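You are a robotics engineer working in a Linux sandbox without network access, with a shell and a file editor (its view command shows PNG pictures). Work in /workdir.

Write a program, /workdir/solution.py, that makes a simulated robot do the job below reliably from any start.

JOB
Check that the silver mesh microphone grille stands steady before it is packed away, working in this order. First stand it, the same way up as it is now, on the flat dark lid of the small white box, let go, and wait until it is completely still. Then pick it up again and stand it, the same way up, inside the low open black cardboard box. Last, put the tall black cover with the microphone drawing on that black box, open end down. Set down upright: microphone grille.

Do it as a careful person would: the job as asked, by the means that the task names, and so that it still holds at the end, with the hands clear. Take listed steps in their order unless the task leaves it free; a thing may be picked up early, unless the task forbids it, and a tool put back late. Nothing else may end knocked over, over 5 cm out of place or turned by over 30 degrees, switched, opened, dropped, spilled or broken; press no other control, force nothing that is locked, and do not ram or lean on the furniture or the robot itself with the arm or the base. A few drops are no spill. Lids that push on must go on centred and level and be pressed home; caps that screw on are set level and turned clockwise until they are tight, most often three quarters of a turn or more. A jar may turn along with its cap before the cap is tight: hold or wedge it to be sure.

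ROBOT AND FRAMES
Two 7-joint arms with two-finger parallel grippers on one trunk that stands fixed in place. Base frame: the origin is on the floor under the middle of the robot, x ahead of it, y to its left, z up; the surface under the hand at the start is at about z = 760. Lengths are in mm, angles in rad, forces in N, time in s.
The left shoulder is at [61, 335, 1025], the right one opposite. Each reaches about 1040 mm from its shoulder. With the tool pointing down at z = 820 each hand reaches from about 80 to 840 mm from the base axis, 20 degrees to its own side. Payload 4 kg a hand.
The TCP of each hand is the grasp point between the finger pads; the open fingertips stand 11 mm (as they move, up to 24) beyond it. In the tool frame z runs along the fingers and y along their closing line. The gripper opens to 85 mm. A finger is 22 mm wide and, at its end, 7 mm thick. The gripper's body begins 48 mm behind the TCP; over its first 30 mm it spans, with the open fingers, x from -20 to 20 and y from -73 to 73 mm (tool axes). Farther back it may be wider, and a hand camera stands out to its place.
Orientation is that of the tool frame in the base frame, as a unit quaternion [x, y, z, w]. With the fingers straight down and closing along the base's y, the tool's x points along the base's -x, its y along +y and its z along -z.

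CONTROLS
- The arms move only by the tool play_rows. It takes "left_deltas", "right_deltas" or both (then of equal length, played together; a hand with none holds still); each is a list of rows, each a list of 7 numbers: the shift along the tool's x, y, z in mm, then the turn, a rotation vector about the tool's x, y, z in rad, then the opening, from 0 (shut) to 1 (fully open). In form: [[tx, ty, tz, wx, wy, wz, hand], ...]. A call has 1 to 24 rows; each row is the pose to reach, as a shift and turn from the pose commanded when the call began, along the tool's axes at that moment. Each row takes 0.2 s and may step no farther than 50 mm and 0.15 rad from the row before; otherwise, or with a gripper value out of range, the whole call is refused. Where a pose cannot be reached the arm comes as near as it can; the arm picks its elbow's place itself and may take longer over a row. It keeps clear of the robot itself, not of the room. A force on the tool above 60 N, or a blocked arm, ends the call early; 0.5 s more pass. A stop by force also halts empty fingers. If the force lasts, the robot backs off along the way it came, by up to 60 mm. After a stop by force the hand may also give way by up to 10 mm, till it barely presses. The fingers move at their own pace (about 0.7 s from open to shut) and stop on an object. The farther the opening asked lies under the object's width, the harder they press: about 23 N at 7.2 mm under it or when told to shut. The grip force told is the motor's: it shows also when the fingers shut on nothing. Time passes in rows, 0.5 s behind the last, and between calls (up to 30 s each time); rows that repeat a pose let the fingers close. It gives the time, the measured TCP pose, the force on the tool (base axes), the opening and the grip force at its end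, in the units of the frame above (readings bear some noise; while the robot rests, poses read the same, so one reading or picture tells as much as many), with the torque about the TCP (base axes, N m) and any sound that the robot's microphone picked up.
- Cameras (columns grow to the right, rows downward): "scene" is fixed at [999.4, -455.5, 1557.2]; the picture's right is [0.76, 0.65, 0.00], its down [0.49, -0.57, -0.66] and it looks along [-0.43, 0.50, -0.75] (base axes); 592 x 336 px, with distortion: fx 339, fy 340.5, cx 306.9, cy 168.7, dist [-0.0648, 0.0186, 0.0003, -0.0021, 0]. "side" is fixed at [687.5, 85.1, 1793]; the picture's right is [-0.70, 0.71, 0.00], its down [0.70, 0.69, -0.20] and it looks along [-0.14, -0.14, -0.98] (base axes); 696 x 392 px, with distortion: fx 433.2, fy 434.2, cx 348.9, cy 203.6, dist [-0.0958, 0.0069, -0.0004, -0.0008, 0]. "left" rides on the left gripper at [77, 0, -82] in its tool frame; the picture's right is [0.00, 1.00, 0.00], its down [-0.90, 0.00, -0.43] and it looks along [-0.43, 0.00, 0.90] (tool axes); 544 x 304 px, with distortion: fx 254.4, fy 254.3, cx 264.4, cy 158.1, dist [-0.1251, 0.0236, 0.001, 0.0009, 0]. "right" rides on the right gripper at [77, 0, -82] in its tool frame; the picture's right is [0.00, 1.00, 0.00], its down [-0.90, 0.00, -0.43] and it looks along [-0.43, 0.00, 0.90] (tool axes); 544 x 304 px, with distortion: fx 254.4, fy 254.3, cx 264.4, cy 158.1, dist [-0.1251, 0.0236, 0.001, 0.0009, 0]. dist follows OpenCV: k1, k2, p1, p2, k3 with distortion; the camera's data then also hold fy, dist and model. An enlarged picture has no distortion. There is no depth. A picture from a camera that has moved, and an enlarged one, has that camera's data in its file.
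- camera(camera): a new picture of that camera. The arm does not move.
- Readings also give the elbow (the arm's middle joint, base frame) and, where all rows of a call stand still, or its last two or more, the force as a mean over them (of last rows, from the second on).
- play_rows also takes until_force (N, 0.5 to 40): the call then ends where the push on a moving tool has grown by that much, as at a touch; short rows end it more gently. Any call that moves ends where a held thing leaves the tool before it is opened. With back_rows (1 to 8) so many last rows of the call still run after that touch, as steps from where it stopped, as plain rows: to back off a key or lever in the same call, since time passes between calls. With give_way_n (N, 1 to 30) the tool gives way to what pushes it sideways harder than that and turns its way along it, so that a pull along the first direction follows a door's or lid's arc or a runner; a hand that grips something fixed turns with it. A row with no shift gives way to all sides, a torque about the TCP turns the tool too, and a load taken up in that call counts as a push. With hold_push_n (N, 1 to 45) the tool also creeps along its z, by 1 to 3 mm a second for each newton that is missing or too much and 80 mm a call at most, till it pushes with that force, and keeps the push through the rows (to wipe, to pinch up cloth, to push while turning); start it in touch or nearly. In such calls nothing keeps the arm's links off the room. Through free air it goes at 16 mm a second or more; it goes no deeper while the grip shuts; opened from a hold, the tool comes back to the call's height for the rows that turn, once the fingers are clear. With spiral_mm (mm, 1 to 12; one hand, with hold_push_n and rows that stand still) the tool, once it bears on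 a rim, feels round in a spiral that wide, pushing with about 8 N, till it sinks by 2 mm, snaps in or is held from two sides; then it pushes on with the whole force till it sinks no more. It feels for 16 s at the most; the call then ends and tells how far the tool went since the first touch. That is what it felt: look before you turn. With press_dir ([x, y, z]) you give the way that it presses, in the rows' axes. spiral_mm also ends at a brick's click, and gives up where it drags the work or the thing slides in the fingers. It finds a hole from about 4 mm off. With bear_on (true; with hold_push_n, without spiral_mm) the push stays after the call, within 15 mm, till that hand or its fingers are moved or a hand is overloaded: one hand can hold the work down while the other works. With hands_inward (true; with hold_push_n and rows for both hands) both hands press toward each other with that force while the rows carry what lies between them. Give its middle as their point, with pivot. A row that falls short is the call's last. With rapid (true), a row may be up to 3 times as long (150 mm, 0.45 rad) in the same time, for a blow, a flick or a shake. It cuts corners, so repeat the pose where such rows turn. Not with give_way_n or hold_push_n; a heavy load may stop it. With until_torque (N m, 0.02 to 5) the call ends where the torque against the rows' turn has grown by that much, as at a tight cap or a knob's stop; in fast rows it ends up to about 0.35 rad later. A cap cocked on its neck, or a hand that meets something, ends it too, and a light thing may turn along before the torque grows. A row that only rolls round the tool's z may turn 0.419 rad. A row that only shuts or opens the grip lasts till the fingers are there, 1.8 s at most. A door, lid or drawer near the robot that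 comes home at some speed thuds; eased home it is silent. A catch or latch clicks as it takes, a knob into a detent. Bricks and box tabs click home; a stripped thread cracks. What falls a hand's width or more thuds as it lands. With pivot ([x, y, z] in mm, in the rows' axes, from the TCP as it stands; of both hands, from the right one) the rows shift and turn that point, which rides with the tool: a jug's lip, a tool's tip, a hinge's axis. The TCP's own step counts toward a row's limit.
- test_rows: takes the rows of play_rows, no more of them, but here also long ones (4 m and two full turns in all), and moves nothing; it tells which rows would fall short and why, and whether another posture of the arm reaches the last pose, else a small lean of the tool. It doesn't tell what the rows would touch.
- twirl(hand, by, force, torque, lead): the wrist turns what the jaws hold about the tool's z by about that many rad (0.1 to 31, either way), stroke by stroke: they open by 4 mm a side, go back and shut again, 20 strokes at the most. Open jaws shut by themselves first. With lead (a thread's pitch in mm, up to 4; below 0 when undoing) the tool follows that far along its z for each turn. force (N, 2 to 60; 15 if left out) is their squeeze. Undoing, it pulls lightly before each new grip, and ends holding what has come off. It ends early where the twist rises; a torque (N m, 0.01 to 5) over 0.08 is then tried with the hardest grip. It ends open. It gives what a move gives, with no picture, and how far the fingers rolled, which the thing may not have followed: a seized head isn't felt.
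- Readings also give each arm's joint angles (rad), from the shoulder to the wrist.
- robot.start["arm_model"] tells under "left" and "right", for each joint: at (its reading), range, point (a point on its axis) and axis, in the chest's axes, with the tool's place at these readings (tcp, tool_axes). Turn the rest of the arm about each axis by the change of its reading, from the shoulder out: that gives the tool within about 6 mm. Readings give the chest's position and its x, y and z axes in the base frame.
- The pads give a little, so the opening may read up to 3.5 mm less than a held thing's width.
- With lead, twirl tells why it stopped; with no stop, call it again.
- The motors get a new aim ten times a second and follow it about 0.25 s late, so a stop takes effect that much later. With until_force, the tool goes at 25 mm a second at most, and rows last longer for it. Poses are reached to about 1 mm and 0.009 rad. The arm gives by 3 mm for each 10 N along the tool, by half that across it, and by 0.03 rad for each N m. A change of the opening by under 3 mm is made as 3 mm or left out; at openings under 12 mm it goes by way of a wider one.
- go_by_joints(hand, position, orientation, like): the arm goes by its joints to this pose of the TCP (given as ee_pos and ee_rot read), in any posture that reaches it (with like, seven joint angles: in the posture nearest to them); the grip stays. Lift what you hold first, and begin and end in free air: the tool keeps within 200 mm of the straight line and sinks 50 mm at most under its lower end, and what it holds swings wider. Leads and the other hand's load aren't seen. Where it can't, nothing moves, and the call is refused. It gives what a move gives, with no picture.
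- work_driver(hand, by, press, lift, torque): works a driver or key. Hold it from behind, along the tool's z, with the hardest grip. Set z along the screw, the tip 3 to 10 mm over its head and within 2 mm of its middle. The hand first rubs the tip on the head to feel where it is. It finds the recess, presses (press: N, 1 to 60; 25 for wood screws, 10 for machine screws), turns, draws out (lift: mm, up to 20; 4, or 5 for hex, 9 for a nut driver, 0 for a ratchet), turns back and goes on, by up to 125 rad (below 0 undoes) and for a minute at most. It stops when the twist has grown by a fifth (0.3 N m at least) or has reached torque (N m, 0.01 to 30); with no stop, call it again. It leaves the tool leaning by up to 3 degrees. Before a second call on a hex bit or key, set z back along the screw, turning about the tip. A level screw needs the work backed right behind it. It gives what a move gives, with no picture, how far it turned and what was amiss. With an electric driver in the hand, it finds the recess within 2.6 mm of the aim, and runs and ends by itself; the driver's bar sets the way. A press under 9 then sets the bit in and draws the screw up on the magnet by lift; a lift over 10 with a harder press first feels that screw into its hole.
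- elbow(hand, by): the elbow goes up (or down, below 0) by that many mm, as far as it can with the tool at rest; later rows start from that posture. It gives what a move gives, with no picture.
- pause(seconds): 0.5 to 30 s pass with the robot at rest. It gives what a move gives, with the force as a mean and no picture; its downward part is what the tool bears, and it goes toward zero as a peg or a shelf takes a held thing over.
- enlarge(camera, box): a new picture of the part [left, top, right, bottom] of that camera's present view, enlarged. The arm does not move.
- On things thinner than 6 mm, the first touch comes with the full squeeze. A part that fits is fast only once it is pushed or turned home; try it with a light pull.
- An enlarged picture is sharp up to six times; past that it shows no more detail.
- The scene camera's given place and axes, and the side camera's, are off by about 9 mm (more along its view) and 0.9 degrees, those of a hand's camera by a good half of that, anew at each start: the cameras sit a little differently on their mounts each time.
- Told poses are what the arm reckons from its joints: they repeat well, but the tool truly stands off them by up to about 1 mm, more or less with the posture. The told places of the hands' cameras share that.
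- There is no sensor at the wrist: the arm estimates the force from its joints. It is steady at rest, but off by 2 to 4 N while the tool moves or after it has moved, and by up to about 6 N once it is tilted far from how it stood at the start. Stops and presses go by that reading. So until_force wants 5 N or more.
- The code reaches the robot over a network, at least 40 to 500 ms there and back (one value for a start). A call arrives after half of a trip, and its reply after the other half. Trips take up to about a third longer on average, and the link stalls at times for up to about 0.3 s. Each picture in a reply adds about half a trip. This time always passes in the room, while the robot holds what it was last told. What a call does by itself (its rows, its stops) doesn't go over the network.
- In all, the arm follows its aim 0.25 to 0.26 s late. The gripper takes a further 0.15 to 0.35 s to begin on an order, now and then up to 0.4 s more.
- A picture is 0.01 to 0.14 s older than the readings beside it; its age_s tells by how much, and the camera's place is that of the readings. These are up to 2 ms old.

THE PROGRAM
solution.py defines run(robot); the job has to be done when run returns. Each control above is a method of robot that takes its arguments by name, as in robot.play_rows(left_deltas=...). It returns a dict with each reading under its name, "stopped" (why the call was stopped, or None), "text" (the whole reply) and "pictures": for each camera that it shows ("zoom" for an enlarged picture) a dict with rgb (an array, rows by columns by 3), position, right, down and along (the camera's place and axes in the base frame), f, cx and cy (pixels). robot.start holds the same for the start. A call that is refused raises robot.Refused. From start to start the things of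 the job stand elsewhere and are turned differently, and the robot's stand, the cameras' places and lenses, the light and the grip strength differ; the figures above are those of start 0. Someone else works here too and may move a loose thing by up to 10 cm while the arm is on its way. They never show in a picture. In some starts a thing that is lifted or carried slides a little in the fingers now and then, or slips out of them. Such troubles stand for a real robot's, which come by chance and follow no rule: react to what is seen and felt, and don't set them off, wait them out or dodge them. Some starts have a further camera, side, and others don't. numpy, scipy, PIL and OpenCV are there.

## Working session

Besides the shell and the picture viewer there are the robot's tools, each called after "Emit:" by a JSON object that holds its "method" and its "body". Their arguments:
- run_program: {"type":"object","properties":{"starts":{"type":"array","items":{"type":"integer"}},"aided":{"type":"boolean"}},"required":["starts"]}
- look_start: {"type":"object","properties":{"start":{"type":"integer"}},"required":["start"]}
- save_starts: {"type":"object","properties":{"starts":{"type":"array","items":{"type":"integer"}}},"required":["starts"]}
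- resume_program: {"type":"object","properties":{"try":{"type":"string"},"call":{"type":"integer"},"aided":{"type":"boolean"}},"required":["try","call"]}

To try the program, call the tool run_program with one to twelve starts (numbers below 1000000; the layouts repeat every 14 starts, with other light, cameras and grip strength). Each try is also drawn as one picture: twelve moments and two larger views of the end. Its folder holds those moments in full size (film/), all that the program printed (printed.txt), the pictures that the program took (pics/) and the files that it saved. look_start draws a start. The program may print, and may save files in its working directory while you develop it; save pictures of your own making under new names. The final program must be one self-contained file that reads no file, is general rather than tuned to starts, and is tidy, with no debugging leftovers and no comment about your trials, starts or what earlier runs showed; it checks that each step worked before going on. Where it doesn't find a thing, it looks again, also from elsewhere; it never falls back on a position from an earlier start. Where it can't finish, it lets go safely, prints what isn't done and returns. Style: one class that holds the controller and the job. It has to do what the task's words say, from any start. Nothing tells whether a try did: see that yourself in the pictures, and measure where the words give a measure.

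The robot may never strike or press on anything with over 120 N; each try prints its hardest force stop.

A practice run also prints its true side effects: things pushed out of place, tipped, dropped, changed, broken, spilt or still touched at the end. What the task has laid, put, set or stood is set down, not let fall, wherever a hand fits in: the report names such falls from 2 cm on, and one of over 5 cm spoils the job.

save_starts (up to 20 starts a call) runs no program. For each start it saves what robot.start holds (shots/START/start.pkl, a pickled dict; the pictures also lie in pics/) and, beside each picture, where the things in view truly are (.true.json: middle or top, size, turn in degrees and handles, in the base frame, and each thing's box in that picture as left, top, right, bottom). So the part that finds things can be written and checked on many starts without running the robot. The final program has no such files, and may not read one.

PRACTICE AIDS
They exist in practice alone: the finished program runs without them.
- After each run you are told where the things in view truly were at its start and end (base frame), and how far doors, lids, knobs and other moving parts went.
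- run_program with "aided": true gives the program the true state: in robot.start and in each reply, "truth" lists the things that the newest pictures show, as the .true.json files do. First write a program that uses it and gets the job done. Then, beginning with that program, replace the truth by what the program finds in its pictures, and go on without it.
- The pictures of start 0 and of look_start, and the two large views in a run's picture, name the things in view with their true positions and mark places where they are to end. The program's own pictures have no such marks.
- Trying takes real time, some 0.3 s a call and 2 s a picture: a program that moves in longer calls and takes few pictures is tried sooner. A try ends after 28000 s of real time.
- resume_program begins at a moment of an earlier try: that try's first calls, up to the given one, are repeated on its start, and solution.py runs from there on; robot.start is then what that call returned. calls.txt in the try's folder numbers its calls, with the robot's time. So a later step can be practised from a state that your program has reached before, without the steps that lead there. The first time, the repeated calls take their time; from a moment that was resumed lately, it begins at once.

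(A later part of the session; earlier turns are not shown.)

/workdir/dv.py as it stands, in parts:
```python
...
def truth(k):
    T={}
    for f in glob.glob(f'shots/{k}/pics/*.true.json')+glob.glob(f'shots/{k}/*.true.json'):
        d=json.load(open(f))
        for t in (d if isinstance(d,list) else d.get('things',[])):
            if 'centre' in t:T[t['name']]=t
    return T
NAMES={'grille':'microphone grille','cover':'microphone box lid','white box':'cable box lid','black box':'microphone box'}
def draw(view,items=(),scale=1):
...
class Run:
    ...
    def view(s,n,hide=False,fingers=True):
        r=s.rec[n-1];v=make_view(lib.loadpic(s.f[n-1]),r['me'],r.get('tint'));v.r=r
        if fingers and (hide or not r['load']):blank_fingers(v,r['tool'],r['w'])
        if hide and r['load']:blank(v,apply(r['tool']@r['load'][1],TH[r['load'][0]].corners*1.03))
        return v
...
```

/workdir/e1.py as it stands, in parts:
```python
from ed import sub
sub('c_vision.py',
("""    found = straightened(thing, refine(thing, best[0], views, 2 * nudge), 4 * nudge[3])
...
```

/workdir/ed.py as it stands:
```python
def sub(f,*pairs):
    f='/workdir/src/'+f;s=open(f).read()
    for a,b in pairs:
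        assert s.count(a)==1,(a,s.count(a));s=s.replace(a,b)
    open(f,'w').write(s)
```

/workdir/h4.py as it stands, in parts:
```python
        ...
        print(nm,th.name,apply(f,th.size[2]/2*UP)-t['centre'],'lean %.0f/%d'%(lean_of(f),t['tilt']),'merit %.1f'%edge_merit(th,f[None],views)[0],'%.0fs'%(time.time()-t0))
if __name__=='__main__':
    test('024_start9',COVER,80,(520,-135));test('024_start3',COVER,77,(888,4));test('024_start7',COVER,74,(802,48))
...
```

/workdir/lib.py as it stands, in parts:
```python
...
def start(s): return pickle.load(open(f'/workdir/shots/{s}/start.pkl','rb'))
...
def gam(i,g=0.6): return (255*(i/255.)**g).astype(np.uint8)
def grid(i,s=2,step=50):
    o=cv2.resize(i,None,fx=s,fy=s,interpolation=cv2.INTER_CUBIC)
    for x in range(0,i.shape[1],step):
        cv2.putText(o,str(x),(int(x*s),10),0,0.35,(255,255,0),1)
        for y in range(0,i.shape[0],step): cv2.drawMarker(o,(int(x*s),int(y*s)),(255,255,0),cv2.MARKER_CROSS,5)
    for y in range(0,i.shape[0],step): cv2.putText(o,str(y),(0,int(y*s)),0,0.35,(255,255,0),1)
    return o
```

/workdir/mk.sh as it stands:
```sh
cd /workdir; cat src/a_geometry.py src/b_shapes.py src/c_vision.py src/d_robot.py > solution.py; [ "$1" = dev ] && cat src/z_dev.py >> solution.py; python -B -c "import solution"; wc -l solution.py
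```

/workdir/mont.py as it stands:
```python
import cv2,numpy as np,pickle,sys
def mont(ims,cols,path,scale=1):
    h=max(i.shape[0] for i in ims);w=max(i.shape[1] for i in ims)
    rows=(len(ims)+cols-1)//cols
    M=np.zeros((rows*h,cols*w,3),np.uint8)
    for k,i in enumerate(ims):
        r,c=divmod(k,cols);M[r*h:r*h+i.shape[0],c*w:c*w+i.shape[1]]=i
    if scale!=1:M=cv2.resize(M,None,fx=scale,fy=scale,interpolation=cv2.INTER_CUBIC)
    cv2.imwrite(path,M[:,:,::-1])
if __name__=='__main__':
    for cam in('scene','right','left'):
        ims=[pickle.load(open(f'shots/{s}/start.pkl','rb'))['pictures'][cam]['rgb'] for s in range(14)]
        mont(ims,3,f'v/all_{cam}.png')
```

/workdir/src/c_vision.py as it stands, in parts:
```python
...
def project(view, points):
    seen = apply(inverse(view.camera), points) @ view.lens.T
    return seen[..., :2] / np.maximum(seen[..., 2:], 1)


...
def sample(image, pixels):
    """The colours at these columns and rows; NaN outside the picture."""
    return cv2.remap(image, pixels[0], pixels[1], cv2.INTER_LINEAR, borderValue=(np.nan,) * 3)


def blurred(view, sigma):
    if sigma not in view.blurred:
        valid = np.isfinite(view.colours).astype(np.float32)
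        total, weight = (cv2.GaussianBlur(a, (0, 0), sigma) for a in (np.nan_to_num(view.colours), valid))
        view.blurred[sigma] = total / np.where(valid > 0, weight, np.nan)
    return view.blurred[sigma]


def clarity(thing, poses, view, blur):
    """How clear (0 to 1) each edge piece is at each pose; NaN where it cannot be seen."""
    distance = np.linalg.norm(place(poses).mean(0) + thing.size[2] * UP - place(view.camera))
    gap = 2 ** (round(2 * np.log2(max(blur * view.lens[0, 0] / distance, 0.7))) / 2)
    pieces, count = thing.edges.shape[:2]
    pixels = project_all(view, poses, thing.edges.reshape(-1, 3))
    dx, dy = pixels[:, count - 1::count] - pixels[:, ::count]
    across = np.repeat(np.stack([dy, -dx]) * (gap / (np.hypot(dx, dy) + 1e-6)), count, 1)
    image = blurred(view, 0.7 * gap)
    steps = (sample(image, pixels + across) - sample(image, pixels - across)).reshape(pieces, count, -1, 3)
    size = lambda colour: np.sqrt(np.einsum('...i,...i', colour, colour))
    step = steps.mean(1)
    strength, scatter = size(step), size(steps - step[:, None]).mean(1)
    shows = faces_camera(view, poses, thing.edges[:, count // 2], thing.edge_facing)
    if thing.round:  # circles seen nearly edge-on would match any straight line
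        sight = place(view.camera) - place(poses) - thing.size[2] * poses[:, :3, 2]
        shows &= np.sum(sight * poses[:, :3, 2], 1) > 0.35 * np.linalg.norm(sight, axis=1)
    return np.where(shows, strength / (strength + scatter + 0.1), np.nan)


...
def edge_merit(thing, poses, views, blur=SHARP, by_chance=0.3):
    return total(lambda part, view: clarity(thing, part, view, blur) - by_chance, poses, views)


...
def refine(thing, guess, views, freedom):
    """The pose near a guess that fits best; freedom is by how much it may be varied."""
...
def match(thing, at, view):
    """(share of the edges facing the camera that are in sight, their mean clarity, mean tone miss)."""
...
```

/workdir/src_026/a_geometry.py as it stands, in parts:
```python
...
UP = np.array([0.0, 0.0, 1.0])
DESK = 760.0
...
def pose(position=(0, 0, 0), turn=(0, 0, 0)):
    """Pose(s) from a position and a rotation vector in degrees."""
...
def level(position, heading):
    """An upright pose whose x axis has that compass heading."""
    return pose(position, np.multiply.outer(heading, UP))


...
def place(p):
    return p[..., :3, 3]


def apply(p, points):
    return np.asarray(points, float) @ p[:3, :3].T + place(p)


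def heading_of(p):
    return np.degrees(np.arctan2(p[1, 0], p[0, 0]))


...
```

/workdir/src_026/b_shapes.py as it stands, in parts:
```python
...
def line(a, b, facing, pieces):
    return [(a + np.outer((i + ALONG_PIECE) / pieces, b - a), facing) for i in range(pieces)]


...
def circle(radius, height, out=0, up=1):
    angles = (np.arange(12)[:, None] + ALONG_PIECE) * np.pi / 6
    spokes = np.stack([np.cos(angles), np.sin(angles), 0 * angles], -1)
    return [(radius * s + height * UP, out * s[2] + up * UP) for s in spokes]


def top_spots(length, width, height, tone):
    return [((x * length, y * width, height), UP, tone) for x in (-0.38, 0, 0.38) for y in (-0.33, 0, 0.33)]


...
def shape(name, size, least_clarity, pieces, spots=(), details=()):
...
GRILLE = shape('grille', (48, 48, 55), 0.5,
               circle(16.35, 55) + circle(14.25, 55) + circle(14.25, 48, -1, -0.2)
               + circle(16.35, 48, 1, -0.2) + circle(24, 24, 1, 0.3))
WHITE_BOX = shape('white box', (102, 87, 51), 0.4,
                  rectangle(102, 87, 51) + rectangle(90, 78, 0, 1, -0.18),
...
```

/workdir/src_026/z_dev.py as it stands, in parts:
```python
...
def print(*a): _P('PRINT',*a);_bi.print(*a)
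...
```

View /workdir/v/a.png

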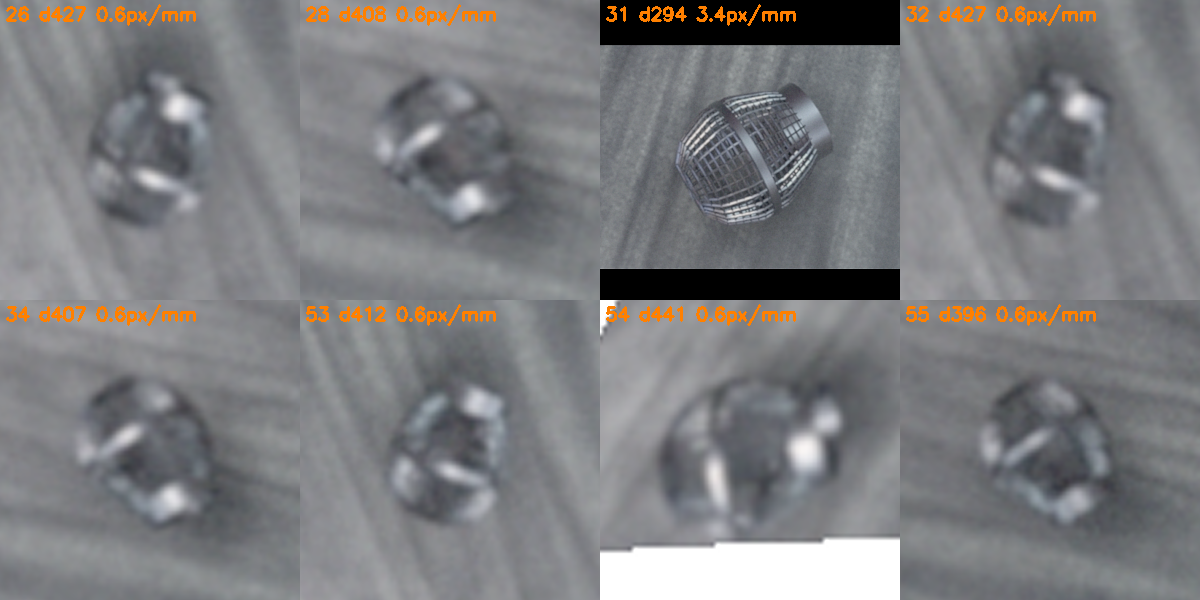

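```bash
cd /workdir; for f in runs/*/log.txt; do if ! grep -q "CASE" $f; then grep -H -E "STOP.*left the tool|slipped out" $f | cut -c1-150; fi; done; ls runs | sed 's/_.*//' | uniq -c | tr '\n' ';'; python - <<'E'
import pickle,numpy as np
s=pickle.load(open('/workdir/shots/0/start.pkl','rb'))
m=s['arm_model']['left']
for j in (m['joints'] if isinstance(m,dict) and 'joints' in m else m): print(j if not isinstance(m,dict) or 'joints' in m else (j,m[j]))
E
cat runs/038_start64/calls.txt | head -3; cat kin.py | head -60
```

```text
runs/017_start22/log.txt: 89 143.9 play [918.9  66.7 895.4] az -26 t 55 F [0.3, 2.7, 0.2] w 22.0 0.1 q [ 0.1  1.1 -0.3  1.  -0.   0.1  0.3] el 1215 ST
runs/017_start22/log.txt:198 266.2 play [837.9  88.6 926.9] az -24 t 56 F [1.1, 2.1, -0.4] w 26.1 0.1 q [ 0.1  0.9 -0.2  1.4  0.3 -0.1 -0.1] el 1296 S
runs/020_start31/log.txt:129 169.2 play [ 493.9 -137.1  971.6] az -106 t 55 F [-0.7, -1.0, -0.2] w 66.4 0.0 q [-0.1  1.1 -1.2  1.4  0.1  0.8  1.2] el 
runs/020_start40/log.txt: 88 140.3 play [867.7  61.9 892.8] az -25 t 55 F [0.0, -0.4, -4.5] w 27.6 0.0 q [ 0.1  1.  -0.3  1.2 -0.5 -0.   0.8] el 1253 
runs/022_start40/log.txt:126 177.1 play [860.9 -32.3 863. ] az -23 t 56 F [0.3, 0.6, -4.6] w 43.9 0.0 q [ 0.4  1.1 -0.1  1.1 -0.6 -0.1  0.7] el 1222 S
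runs/026_start42/log.txt: 45  98.7 play [458.6  17.3 942.8] az -78 t 55 F [1.6, -2.2, -1.3] w 42.5 0.1 q [-0.6  0.9 -1.2  2.1 -0.1  0.1  1.2] el 1291 
runs/026_start42/log.txt:112 188.3 play [866.4   2.1 893.6] az -25 t 55 F [-1.3, -2.5, -0.2] w 27.6 0.1 q [ 0.3  1.  -0.1  1.2 -0.6  0.   0.7] el 1247
runs/026_start46/log.txt:133 245.3 play [999.1 -62.8 973.3] az 158 t 93 F [2.3, 2.9, -0.5] w 67.2 0.0 q [ 0.4  1.4 -0.   0.5  0.  -0.4 -0. ] el 1076 S
runs/027_start42/log.txt:112 189.6 play [865.8   2.  892.2] az -25 t 55 F [-0.4, -2.1, 0.4] w 26.4 0.0 q [ 0.3  1.  -0.1  1.2 -0.6 -0.   0.7] el 1246 
runs/036_start42/log.txt:201 327.6 play [862.9 -21.7 889.7] az -25 t 55 F [-1.0, -3.2, 2.5] w 27.1 0.1 q [ 0.4  1.  -0.1  1.1  0.2  0.  -0.1] el 1240 
runs/036_start42/log.txt:291 468.0 play [866.2   7.1 890.9] az -25 t 55 F [-0.8, -2.6, -0.2] w 27.1 0.1 q [ 0.3  1.  -0.1  1.2  0.   0.   0.1] el 1246
runs/038_start54/log.txt: 86 144.1 play [859.1   1.3 891. ] az -25 t 55 F [-1.9, -3.1, -1.1] w 27.2 0.1 q [ 0.3  1.  -0.1  1.2 -0.6 -0.   0.7] el 1249
runs/038_start60/log.txt: 45 120.0 play [355.2  66.1 969.9] az -99 t 55 F [0.4, -1.0, -0.7] w 43.2 0.0 q [-0.8  0.9 -1.4  2.1  0.   0.5  1.4] el 1276 
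runs/038_start64/log.txt: 45  98.4 play [423.  281.3 945.7] az -63 t 54 F [2.4, 0.3, -0.1] w 43.5 0.0 q [-1.5  1.1 -1.5  2.2  0.5  0.5  0.9] el 1211 S
      2 002;      1 003;      1 004;      1 005;      4 006;      1 007;      1 008;      1 009;      2 010;      1 011;      1 012;      2 013;      2 014;      2 015;      2 016;     12 017;      1 018;      4 019;     12 020;      1 021;      1 022;      4 023;      8 024;      8 025;     12 026;      1 027;      1 028;      1 029;      1 030;      1 031;      1 032;      1 033;      1 034;      1 035;      1 036;      1 037;     12 038;('at', [0.15708, 0.29322, -0.44349, 1.28386, 0.12566, 1.58895, 2.56022])
('range', [[-3.05433, 3.05433], [-2.19911, 2.19911], [-3.05433, 3.05433], [0.03491, 2.53073], [-3.05433, 3.05433], [-2.04204, 2.04204], [-3.05433, 3.05433]])
('point', [[60.0, 330.0, -128.4], [60.8, 335.3, 0.0], [121.9, 332.1, 201.4], [178.5, 317.3, 403.6], [349.1, 197.6, 408.7], [437.6, 139.3, 410.8], [437.9, 139.1, 243.4]])
('axis', [[0.0, 0.0, -1.0], [0.1565, 0.9877, 0.0], [0.2855, -0.0452, 0.9573], [0.547, 0.8279, -0.124], [0.8356, -0.549, 0.0205], [0.5491, 0.8358, 0.0014], [0.0027, -0.0002, -1.0]])
('slides', [False, False, False, False, False, False, False])
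('tcp', [438.3, 139.1, 101.3])
('tool_axes', [[-1.0, -0.0002, -0.0027], [-0.0002, 1.0, -0.0002], [0.0027, -0.0002, -1.0]])
1 3.3 s play_rows
2 4.1 s play_rows
3 12.2 s go_by_joints
import numpy as np
from scipy.spatial.transform import Rotation as Rot
def attitude(az,tilt):
    a,t=np.radians([az,tilt]);ca,sa,ct,st=np.cos(a),np.sin(a),np.cos(t),np.sin(t)
    x=np.array([ct*ca,ct*sa,st]);z=np.array([st*ca,st*sa,-ct])
    return np.column_stack([x,np.cross(z,x),z])
def rod(axis,a):
    x,y,z=axis;K=np.array([[0,-z,y],[z,0,-x],[-y,x,0]])
    return np.eye(3)+np.sin(a)*K+(1-np.cos(a))*K@K
class Arm:
    def __init__(s,start,hand):
        m=start['arm_model'][hand];C=np.array(start['chest axes']).T;c=np.array(start['chest position'])
        s.q0=np.array(m['at']);s.lim=np.array(m['range']);s.pt=np.array(m['point'])@C.T+c
        s.ax=np.array(m['axis'])@C.T;s.ax/=np.linalg.norm(s.ax,axis=1)[:,None]
        s.tcp=C@np.array(m['tcp'])+c;s.R=C@np.array(m['tool_axes']).T
    def fk(s,q):
        R=np.eye(3);t=np.zeros(3);P=[];A=[]
        for i in range(7):
            p=R@s.pt[i]+t;a=R@s.ax[i];P.append(p);A.append(a)
            Q=rod(a,q[i]-s.q0[i]);R=Q@R;t=Q@(t-p)+p
        return R@s.tcp+t,R@s.R,np.array(P),np.array(A)
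    def ik(s,p,R,q,n=100):
        q=np.array(q,float)
        for k in range(n):
            x,M,P,A=s.fk(q)
            e=np.r_[(p-x)/300,Rot.from_matrix(R@M.T).as_rotvec()]
            if np.linalg.norm(e)<1e-3:return q,True
            J=np.vstack([np.cross(A,x-P).T/300,A.T])
            d=J.T@np.linalg.solve(J@J.T+1e-3*np.eye(6),e)
            q=np.clip(q+d*min(1,0.3/np.abs(d).max()),s.lim[:,0]+.03,s.lim[:,1]-.03)
        return q,False
```

```bash
cd /workdir; python - <<'E'
import json,glob
seen={}
for f in sorted(glob.glob('shots/8/pics/*.true.json')):
    d=json.load(open(f))
    for t in (d if isinstance(d,list) else d['things']):
        seen[t['name']]=t
for n,t in seen.items():
    if 'piano' not in n: print({k:v for k,v in t.items() if k not in('box',)})
from dv import *
for k in range(14):
    T=truth(k);print(k,[ (n[:12],T[n]['centre'][:2],T[n]['yaw']) for n in NAMES.values() if n in T])
ims=[cv2.cvtColor(cv2.imread(f),cv2.COLOR_BGR2RGB) for f in sorted(glob.glob('shots/*/pics/000_side.png'))[:4]]
mont([lib.gam(i) for i in ims],2,'v/a.png')
E
```

```text
{'name': 'microphone grille', 'centre': [427.0, 273.0, 787.0], 'size': [48.0, 46.0, 55.0], 'yaw': 162.0, 'tilt': 0, 'foot_top_z': [760.0, 815.0]}
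{'name': 'cable box lid', 'centre': [918.0, -38.0, 807.0], 'size': [102.0, 87.0, 8.0], 'yaw': -112.0, 'tilt': 0, 'foot_top_z': [803.0, 811.0]}
{'name': 'microphone box', 'centre': [943.0, 55.0, 785.0], 'size': [70.0, 120.0, 50.0], 'yaw': -115.0, 'tilt': 0, 'foot_top_z': [760.0, 810.0]}
{'name': 'microphone box lid', 'centre': [550.0, 43.0, 823.0], 'size': [71.0, 122.0, 126.0], 'yaw': 99.0, 'tilt': 0, 'foot_top_z': [760.0, 886.0]}
{'name': 'music keyboard cord', 'centre': [671.0, -37.0, 768.0], 'corners': [[738.0, 36.0, 775.0], [738.0, 36.0, 775.0], [622.0, -68.0, 766.0], [665.0, -100.0, 771.0]], 'top_z': 780.0}
0 [('microphone g', [462.0, 9.0], -81.0), ('microphone b', [480.0, -93.0], -113.0), ('cable box li', [868.0, -88.0], -112.0), ('microphone b', [893.0, 5.0], -115.0)]
1 [('microphone g', [332.0, 6.0], 163.0), ('microphone b', [488.0, -244.0], -22.0), ('cable box li', [868.0, -138.0], -112.0), ('microphone b', [893.0, -45.0], -115.0)]
2 [('microphone g', [247.0, 193.0], 7.0), ('microphone b', [496.0, -96.0], 71.0), ('cable box li', [868.0, -88.0], -112.0), ('microphone b', [893.0, 5.0], -115.0)]
3 [('microphone g', [526.0, 42.0], -144.0), ('microphone b', [483.0, -177.0], 164.0), ('cable box li', [868.0, -88.0], -112.0), ('microphone b', [893.0, 5.0], -115.0)]
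4 [('microphone g', [356.0, 57.0], -65.0), ('microphone b', [543.0, -155.0], 66.0), ('cable box li', [918.0, -138.0], -112.0), ('microphone b', [943.0, -45.0], -115.0)]
5 [('microphone g', [298.0, 124.0], 59.0), ('microphone b', [474.0, -152.0], 165.0), ('cable box li', [868.0, -88.0], -112.0), ('microphone b', [893.0, 5.0], -115.0)]
6 [('microphone g', [333.0, -107.0], -171.0), ('microphone b', [471.0, -168.0], 78.0), ('cable box li', [868.0, -138.0], -112.0), ('microphone b', [893.0, -45.0], -115.0)]
7 [('microphone g', [483.0, 86.0], -92.0), ('microphone b', [478.0, -66.0], -152.0), ('cable box li', [868.0, -87.0], -112.0), ('microphone b', [893.0, 5.0], -115.0)]
8 [('microphone g', [427.0, 273.0], 162.0), ('microphone b', [550.0, 43.0], 99.0), ('cable box li', [918.0, -38.0], -112.0), ('microphone b', [943.0, 55.0], -115.0)]
9 [('microphone g', [411.0, 166.0], 38.0), ('microphone b', [473.0, -135.0], 152.0), ('cable box li', [868.0, -88.0], -112.0), ('microphone b', [893.0, 5.0], -115.0)]
10 [('microphone g', [384.0, 81.0], 144.0), ('microphone b', [485.0, -84.0], -8.0), ('cable box li', [868.0, -138.0], -112.0), ('microphone b', [893.0, -45.0], -115.0)]
11 [('microphone g', [416.0, 24.0], 146.0), ('microphone b', [515.0, -15.0], -19.0), ('cable box li', [868.0, -88.0], -112.0), ('microphone b', [893.0, 5.0], -115.0)]
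12 [('microphone g', [351.0, 171.0], -150.0), ('microphone b', [482.0, -70.0], 139.0), ('cable box li', [868.0, -38.0], -112.0), ('microphone b', [893.0, 55.0], -115.0)]
13 [('microphone g', [285.0, -6.0], -7.0), ('microphone b', [478.0, -126.0], -1.0), ('cable box li', [868.0, -138.0], -112.0), ('microphone b', [893.0, -45.0], -115.0)]
```

View /workdir/v/a.png

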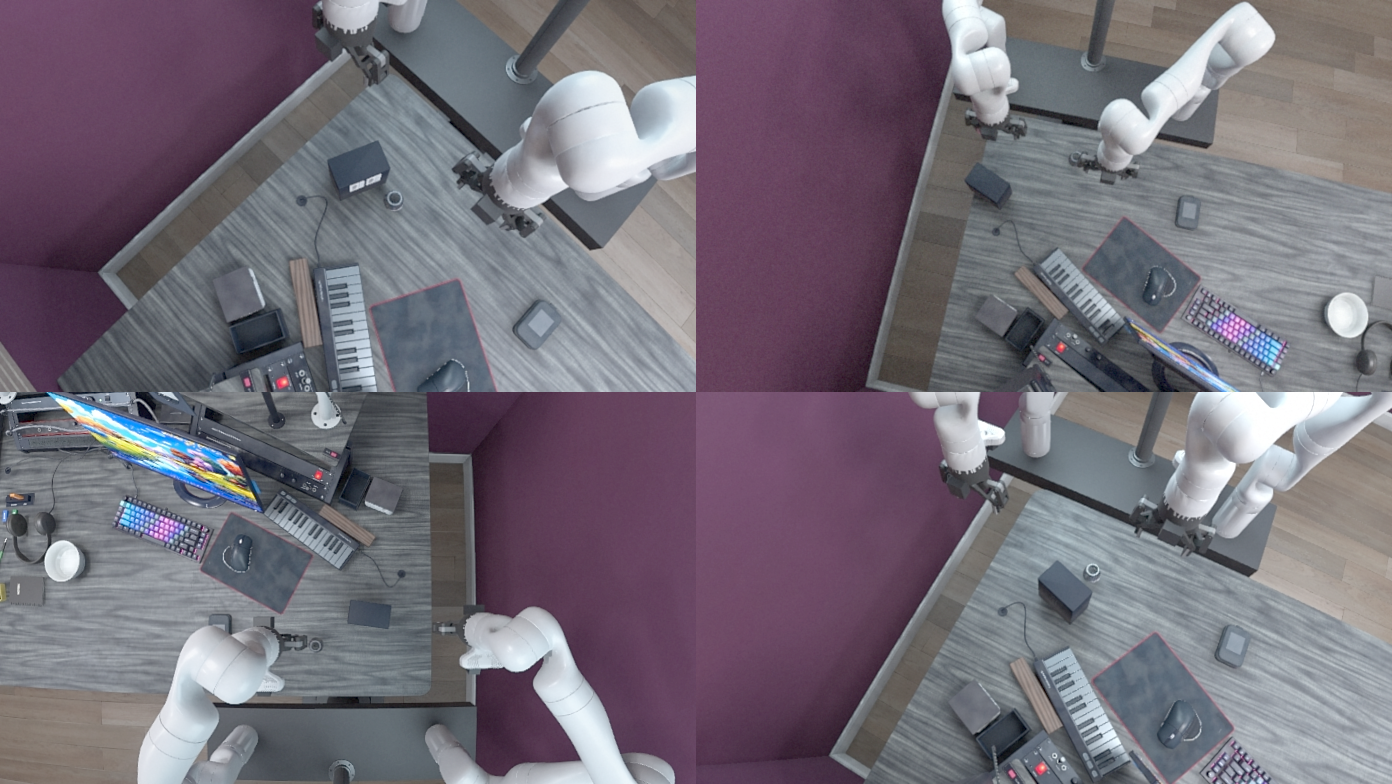

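```bash
cd /workdir; cp -r src src_038; cat > q3.py <<'E'
from dv import *
R=Run('038_start64')
v=R.view(31)
print(place(v.camera),v.camera[:3,2])
def lying_shape(P):
    prof=np.array(P,float)
    pieces=[]
    for s in(-1,1):
        pts=np.c_[prof[:,0]-24,s*prof[:,1],np.full(len(prof),23.5)]
        for a,b in zip(pts,pts[1:]):pieces+=line(a,b,UP,1)
    over=pose((-24,0,23.5),(0,90,0))
    for r,h in((24,21.8),(24,26.2),(16.35,48),(16.35,55)):
        pieces+=[(apply(over,p),over[:3,:3]@f) for p,f in circle(r,h,1,0)[3:9]]
    return shape('grille',(62,48,48),.4,pieces)
L=lying_shape([(0,0),(0,12),(6,17.5),(13,21.5),(22,23.5),(26,23.5),(34,22),(41,19.5),(48,16.35),(55,16.35)])
g=np.array([402,238,760.])
hs=np.arange(0,360,10);grid=np.reshape(np.meshgrid(np.arange(-15,16,2),np.arange(-15,16,2),0,hs),(4,-1)).T
P=level(g+grid[:,:3],grid[:,3]);m=edge_merit(L,P,[v],1.2)
b=refine(L,P[np.argmax(m)],[v],np.array([1.5,1.5,0,0,0,5]));print(place(b),heading_of(b),match(L,b,v))
# rectified view in the plane of the axis
xs,ys=np.meshgrid(np.arange(-40,40,.1),np.arange(-32,32,.1));px=project(v,apply(b,np.stack([xs,ys,0*xs+23.5],-1))).astype(np.float32)
i=cv2.remap(draw(v),px[...,0],px[...,1],cv2.INTER_CUBIC)
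for x in range(-24,32,4):cv2.line(i,(400+10*x,0),(400+10*x,20),(255,255,0));cv2.putText(i,str(x+24),(392+10*x,35),0,.4,(255,255,0))
for y in range(-24,25,4):cv2.line(i,(0,320+10*y),(20,320+10*y),(255,255,0));cv2.putText(i,str(y),(22,324+10*y),0,.4,(255,255,0))
j=draw(v,[(L,b)],2)[:,150:950];j=np.pad(j,((0,640-len(j)),(0,0),(0,0)))
mont([i,j],2,'v/a.png')
E
python q3.py
```

```text
[ 384.55  325.85 1062.65] [ 0.14 -0.47 -0.87]
[404.31 242.14 760.  ] -121.98528502613881 (np.float64(1.0), np.float32(0.45996785), np.float64(0.0))
```

View /workdir/v/a.png

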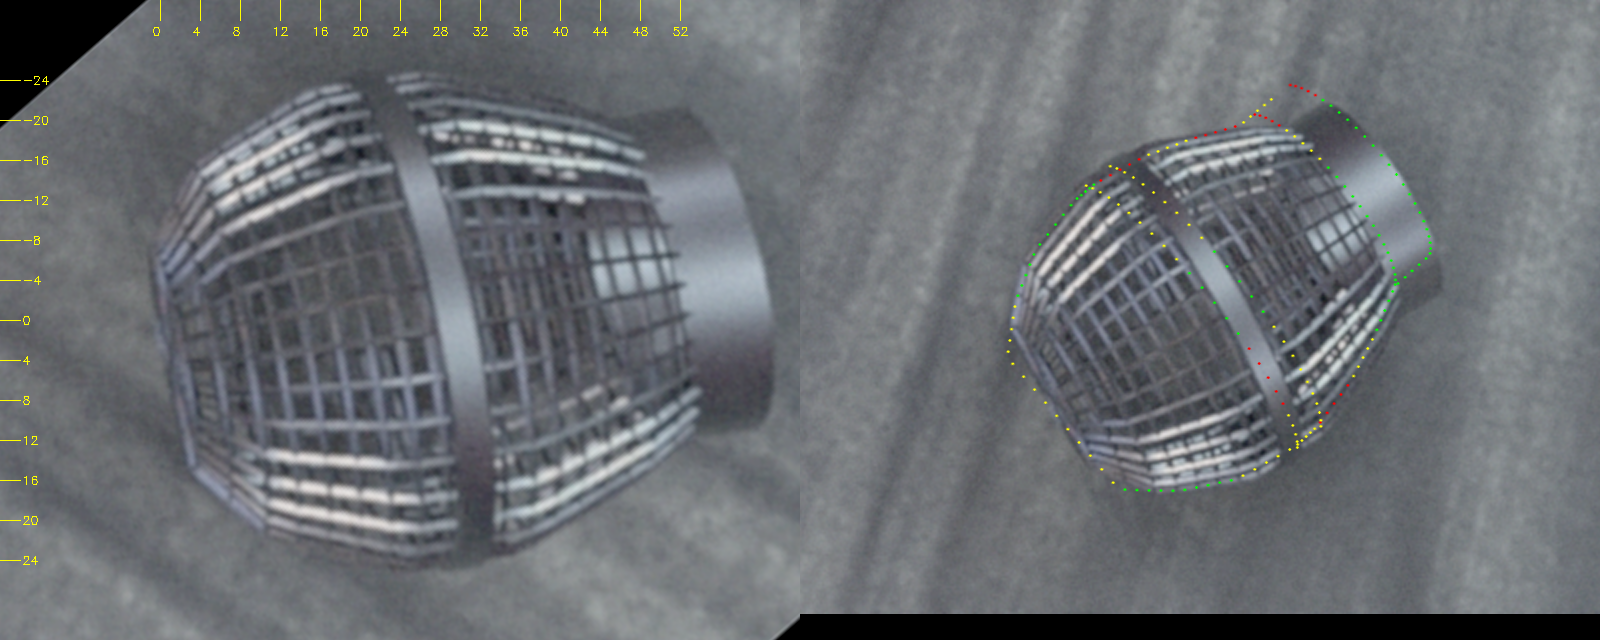

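```bash
cd /workdir; sed -i 's/^# rectified.*/b=level((403.3,240.2,760),-131.5)/' q3.py; python q3.py
```

```text
[ 384.55  325.85 1062.65] [ 0.14 -0.47 -0.87]
[404.31 242.14 760.  ] -121.98528502613881 (np.float64(1.0), np.float32(0.45996785), np.float64(0.0))
```

View /workdir/v/a.png

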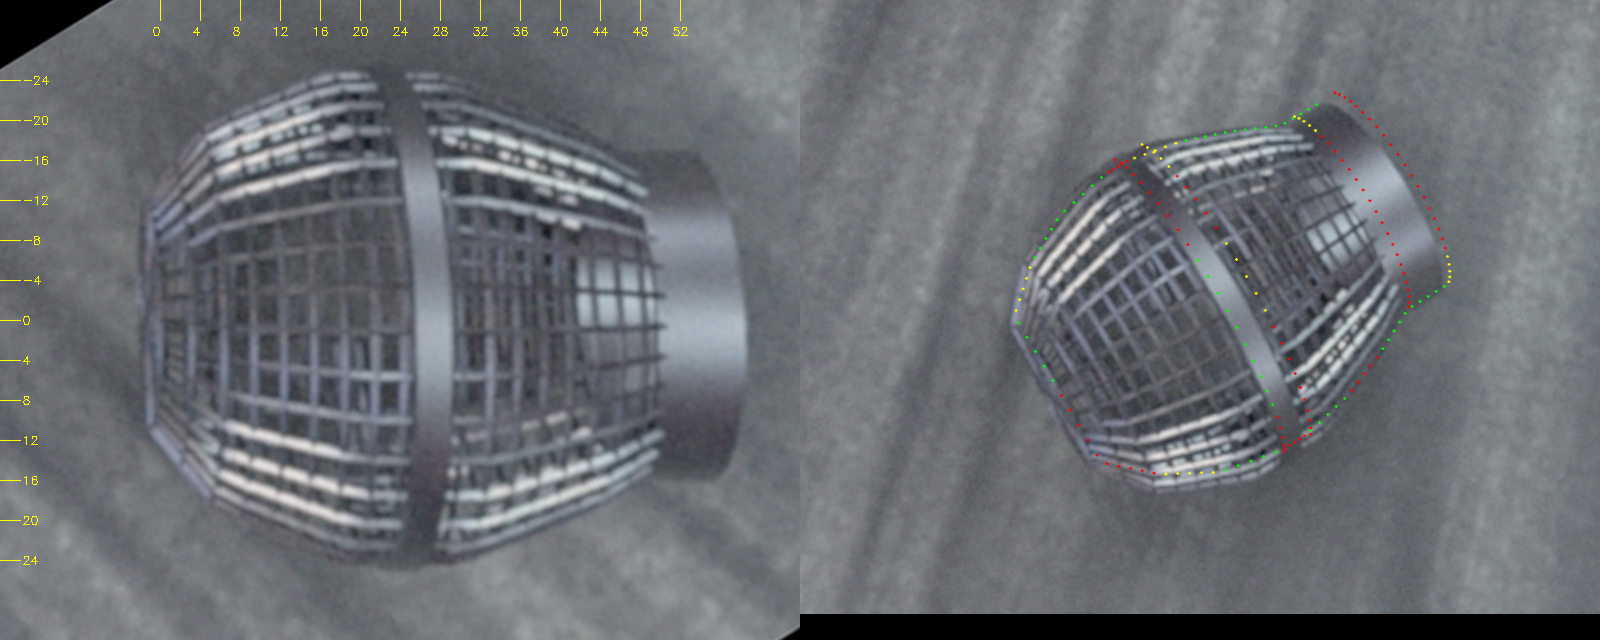

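```bash
cd /workdir; python - <<'E'
from ed import sub
sub('b_shapes.py',("""def top_spots(""","""def outline(profile):
    \"\"\"Both sides of a round thing as seen along its x axis, from (height, radius) points.\"\"\"
    halves = [np.array([(0, side * radius, height) for height, radius in profile]) for side in (-1, 1)]
    return [piece for half in halves for a, b in zip(half, half[1:]) for piece in line(a, b, (-1, 0, 0), 1)]


def top_spots("""),
("""WHITE_BOX = shape(""","""GRILLE_FROM_SIDE = shape('grille', (48, 48, 55), 0.42,
                         outline(((0, 0), (0, 11.5), (6, 18.3), (12, 21), (18, 23.7), (30, 23.5), (39, 19.7), (48, 16),
                                  (55.3, 16.35)))
                         + [piece for radius, height in ((24, 22.3), (24, 25.7), (16.35, 48), (16.35, 55.3))
                            for piece in circle(radius, height, 1, 0)[3:9]])
WHITE_BOX = shape("""))
sub('c_vision.py',("    if thing.round:  # circles","    if thing is GRILLE:  # circles"))
E
cat > q4.py <<'E'
from dv import *
BAND=24.
def changed_places(before, after, count):
    grid = np.stack(np.meshgrid(np.arange(180, 720, 2.0), np.arange(-330, 480, 2.0), DESK + BAND), -1)[:, :, 0]
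    def seen(view):
        return sample(blurred(view, 1.0), np.moveaxis(project(view, grid), -1, 0).astype(np.float32)) - view.desk_tone[0]
    gaps = np.array([cv2.GaussianBlur(np.abs(seen(a) - seen(b)).mean(2), (0, 0), 4) for a, b in zip(before, after)])
    change = np.nansum(gaps, 0) / (np.isfinite(gaps).sum(0) + 0.5)
    out=[];c0=change.copy()
    for _ in range(count):
        spot = grid.reshape(-1, 3)[np.argmax(change)]
        out.append((spot,change.max()))
        change[np.linalg.norm(grid - spot, axis=2) < 50] = 0
    return out,c0,gaps
if __name__=='__main__':
  ims=[]
  for name in('038_start64','038_start60'):
    R=Run(name)
    for n in range(1,36):print(n,place(R.rec[n-1]['tool']).round(),end=';')
    a=[R.view(n) for n in range(1,6)];b=[R.view(n) for n in range(23,28)]
    for v in a:v.camera=v.told@R.rec[30]['me']
    o,c,g=changed_places(a,b,4);print('\n',o)
    ims+=[np.repeat(np.clip(np.nan_to_num(x,nan=.05)*1500,0,255).astype(np.uint8)[...,None],3,2) for x in (c,*g)]
  mont(ims,6,'v/a.png')
E
python q4.py; sh lg.sh 038_start64 46 75 150
```

```text
1 [ 420.  150. 1090.];2 [ 380.   20. 1080.];3 [ 370.  130. 1070.];4 [ 640. -130. 1020.];5 [ 600.   40. 1040.];6 [ 640. -130. 1021.];7 [ 640. -130. 1021.];8 [ 600.   41. 1040.];9 [ 600.   41. 1040.];10 [ 379.   21. 1080.];11 [ 379.   21. 1080.];12 [ 421.  150. 1091.];13 [ 421.  150. 1091.];14 [824.   1. 940.];15 [824.   1. 940.];16 [824.   1. 940.];17 [401. 326. 955.];18 [401. 326. 955.];19 [418. 289. 838.];20 [423. 281. 788.];21 [423. 281. 788.];22 [422. 281. 799.];23 [823.   4. 940.];24 [823.   4. 940.];25 [823.   4. 940.];26 [ 420.  150. 1090.];27 [ 381.   20. 1080.];28 [ 371.  129. 1069.];29 [ 641. -131. 1020.];30 [ 601.   40. 1040.];31 [396. 306. 956.];32 [ 420.  150. 1090.];33 [ 380.   20. 1080.];34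 [ 371.  130. 1070.];35 [ 640. -129. 1020.];
 [(array([ 718., -190.,  784.]), np.float64(0.7419224580128988)), (array([674.,  38., 784.]), np.float64(0.5861306190490723)), (array([646., -90., 784.]), np.float64(0.5359717607498169)), (array([ 652., -182.,  784.]), np.float64(0.5244905153910319))]
1 [ 420.  150. 1090.];2 [ 380.   20. 1080.];3 [ 370.  129. 1070.];4 [ 640. -130. 1020.];5 [ 600.   40. 1040.];6 [ 639. -131. 1019.];7 [ 639. -131. 1019.];8 [ 640. -129. 1019.];9 [ 640. -129. 1019.];10 [ 380.   20. 1080.];11 [ 380.   20. 1080.];12 [ 369.  130. 1070.];13 [ 369.  130. 1070.];14 [828. -87. 941.];15 [828. -87. 941.];16 [828. -87. 941.];17 [363. 114. 954.];18 [363. 114. 954.];19 [357.  77. 837.];20 [356.  66. 788.];21 [356.  66. 789.];22 [356.  66. 800.];23 [827. -87. 940.];24 [827. -87. 940.];25 [827. -87. 940.];26 [ 420.  150. 1090.];27 [ 380.   20. 1080.];28 [ 370.  130. 1070.];29 [ 640. -130. 1020.];30 [ 600.   40. 1040.];31 [305. 109. 955.];32 [ 419.  150. 1090.];33 [ 380.   20. 1080.];34 [ 370.  130. 1070.];35 [ 640. -130. 1020.];
 [(array([ 636., -186.,  784.]), np.float64(0.6340033213297526)), (array([ 636., -236.,  784.]), np.float64(0.5852627356847128)), (array([ 662., -108.,  784.]), np.float64(0.39273734887441)), (array([712., -70., 784.]), np.float64(0.365832781791687))]
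 46 99.9 paus [423.1 281.2 945.6] az -63 t 54 F [2.4, 0.9, -0.1] w 43.5 0.0 
 47 101.1 play [423.1 281.3 945.6] az -63 t 54 F [2.3, 0.9, -0.1] w 50.5 0.1 
 48 102.2 play [422.5 281.1 975.8] az -63 t 54 F [2.5, 0.8, -1.9] w 50.5 0.1 
 49 103.6 play [422.6 281. 975.7] az -63 t 54 F [2.5, 0.9, -1.9] w 85.2 0.0 
 50 109.3 go_b [655.4 77.7 990.6] az -23 t 55 F [0.9, 1.2, 0.6] w 85.2 0.0 
 51 111.0 play [823.2 3.8 939.7] az -24 t 55 F [-0.6, 0.8, -0.8] w 85.2 0.1 
 53 111.0 see white box pic 24 [915.2 -35.4 760. ] err [-2.8 1.6 0. -0.5 0. 0. ] m 1.00 0.57 0.00
 54 111.0 cal [5.7, -0.01, 1.84] [-0.33, 0.0, -0.03]
 55 114.3 play [822.9 3.7 939.8] az -24 t 55 F [-0.5, 0.7, -0.8] w 85.2 0.1 
 56 115.8 play [823.4 4. 968.6] az -24 t 55 F [1.0, 0.6, 0.2] w 85.2 0.0 
 57 118.1 play [640.4 77.4 990.3] az -24 t 55 F [0.7, 1.2, 0.4] w 85.2 0.1 
 58 123.6 go_b [420.1 149.9 1090.3] az -110 t 20 F [3.1, -0.9, 0.7] w 85.2 0.1 
 60 127.0 go_b [380.6 20. 1080.3] az -55 t 35 F [1.7, -0.8, -1.0] w 85.2 0.1 
 62 133.6 go_b [371. 129.1 1069.3] az 15 t 30 F [-1.3, 0.3, 0.4] w 85.2 0.1 
 64 138.3 go_b [640.7 -130.8 1019.7] az -5 t 55 F [-0.4, 2.0, 0.0] w 85.2 0.1 
 66 141.5 go_b [600.7 39.7 1040.3] az -25 t 52 F [1.5, 1.7, 0.5] w 85.2 0.0 
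 67 141.5 cal [5.69, -0.21, 2.38] [-0.35, 0.0, -0.03]
 68 159.6 go_b [396.3 306.5 989.5] az -74 t 55 F [4.8, 0.2, 2.2] w 85.2 0.1 
 69 160.5 play [396. 306.4 955.5] az -73 t 55 F [2.1, 0.1, 1.6] w 85.2 0.0 
 70 160.5 NOT grille pic 31 [392.9 222.1 759.3] err [0.9 -1.7 -2.3 0. 39. 90. ] m 1.00 0.39 0.00
 71 162.0 play [396. 306.6 955.6] az -73 t 55 F [2.1, 0.2, 1.6] w 85.2 0.1 
 72 162.7 play [396.4 306.9 970.4] az -73 t 55 F [2.6, -1.0, -0.5] w 85.2 0.1 
 73 166.0 go_b [420.2 150. 1090.1] az -110 t 20 F [3.7, 1.1, 0.1] w 85.2 0.0 
 75 169.6 go_b [380.1 19.5 1079.9] az -55 t 35 F [1.0, 1.1, -2.4] w 85.2 0.0 
```

View /workdir/v/a.png

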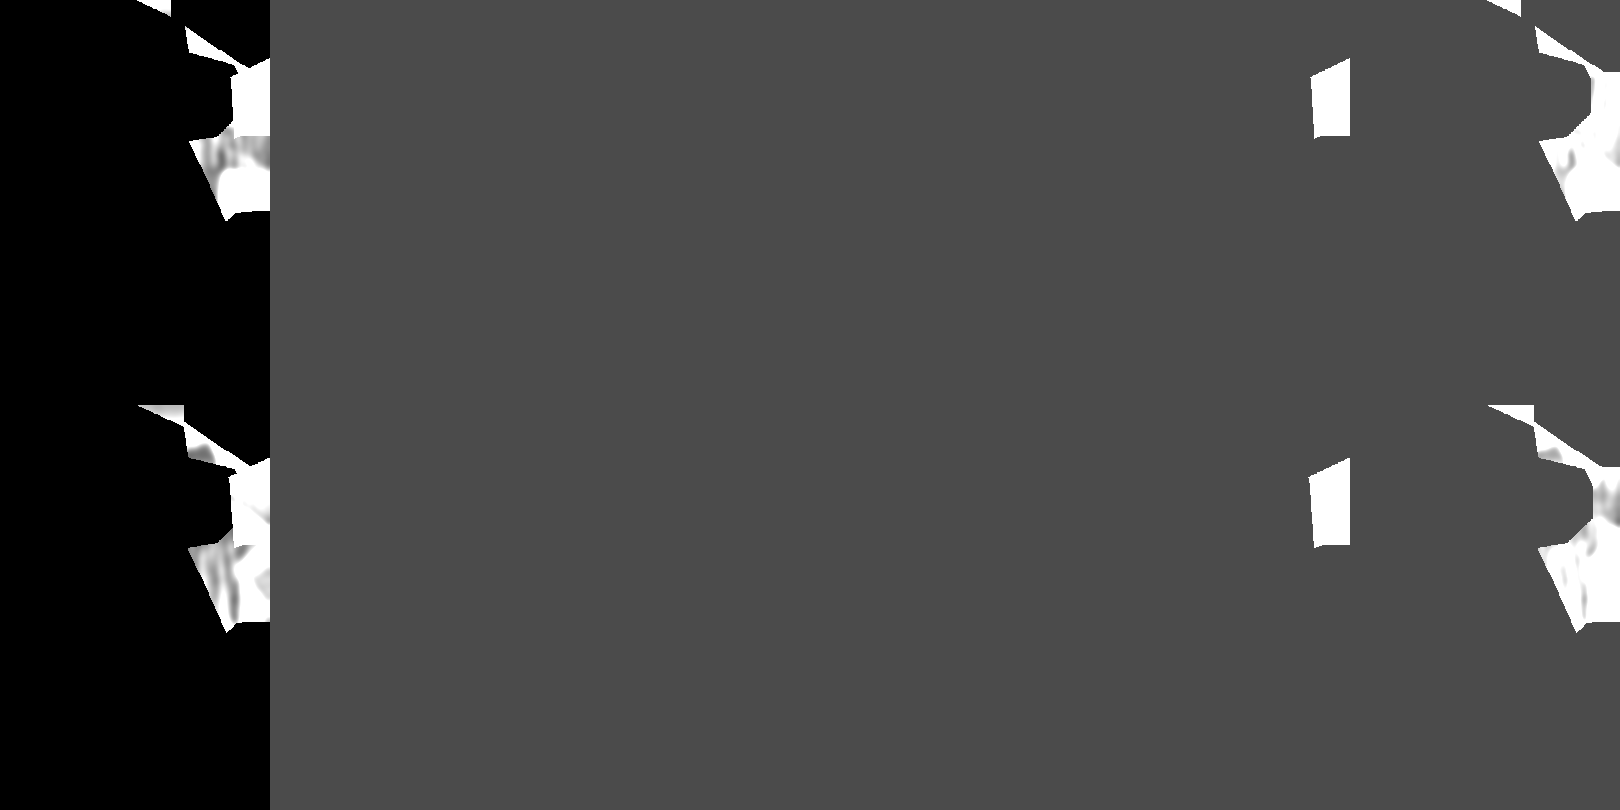

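```bash
cd /workdir; sed -i 's/range(23,28)/range(26,31)/; /for n in range(1,36)/d' q4.py; python q4.py
```

```text
 [(array([436., 258., 784.]), np.float64(0.4090010166168213)), (array([396., 210., 784.]), np.float64(0.3298757553100586)), (array([422., 306., 784.]), np.float64(0.11474626064300537)), (array([386., 260., 784.]), np.float64(0.07943850755691528))]

 [(array([356.,  56., 784.]), np.float64(0.4919779300689697)), (array([386.,  96., 784.]), np.float64(0.0601584826196943)), (array([708., 294., 784.]), np.float64(0.04848277072111765)), (array([342.,   8., 784.]), np.float64(0.03881996273994446))]
```

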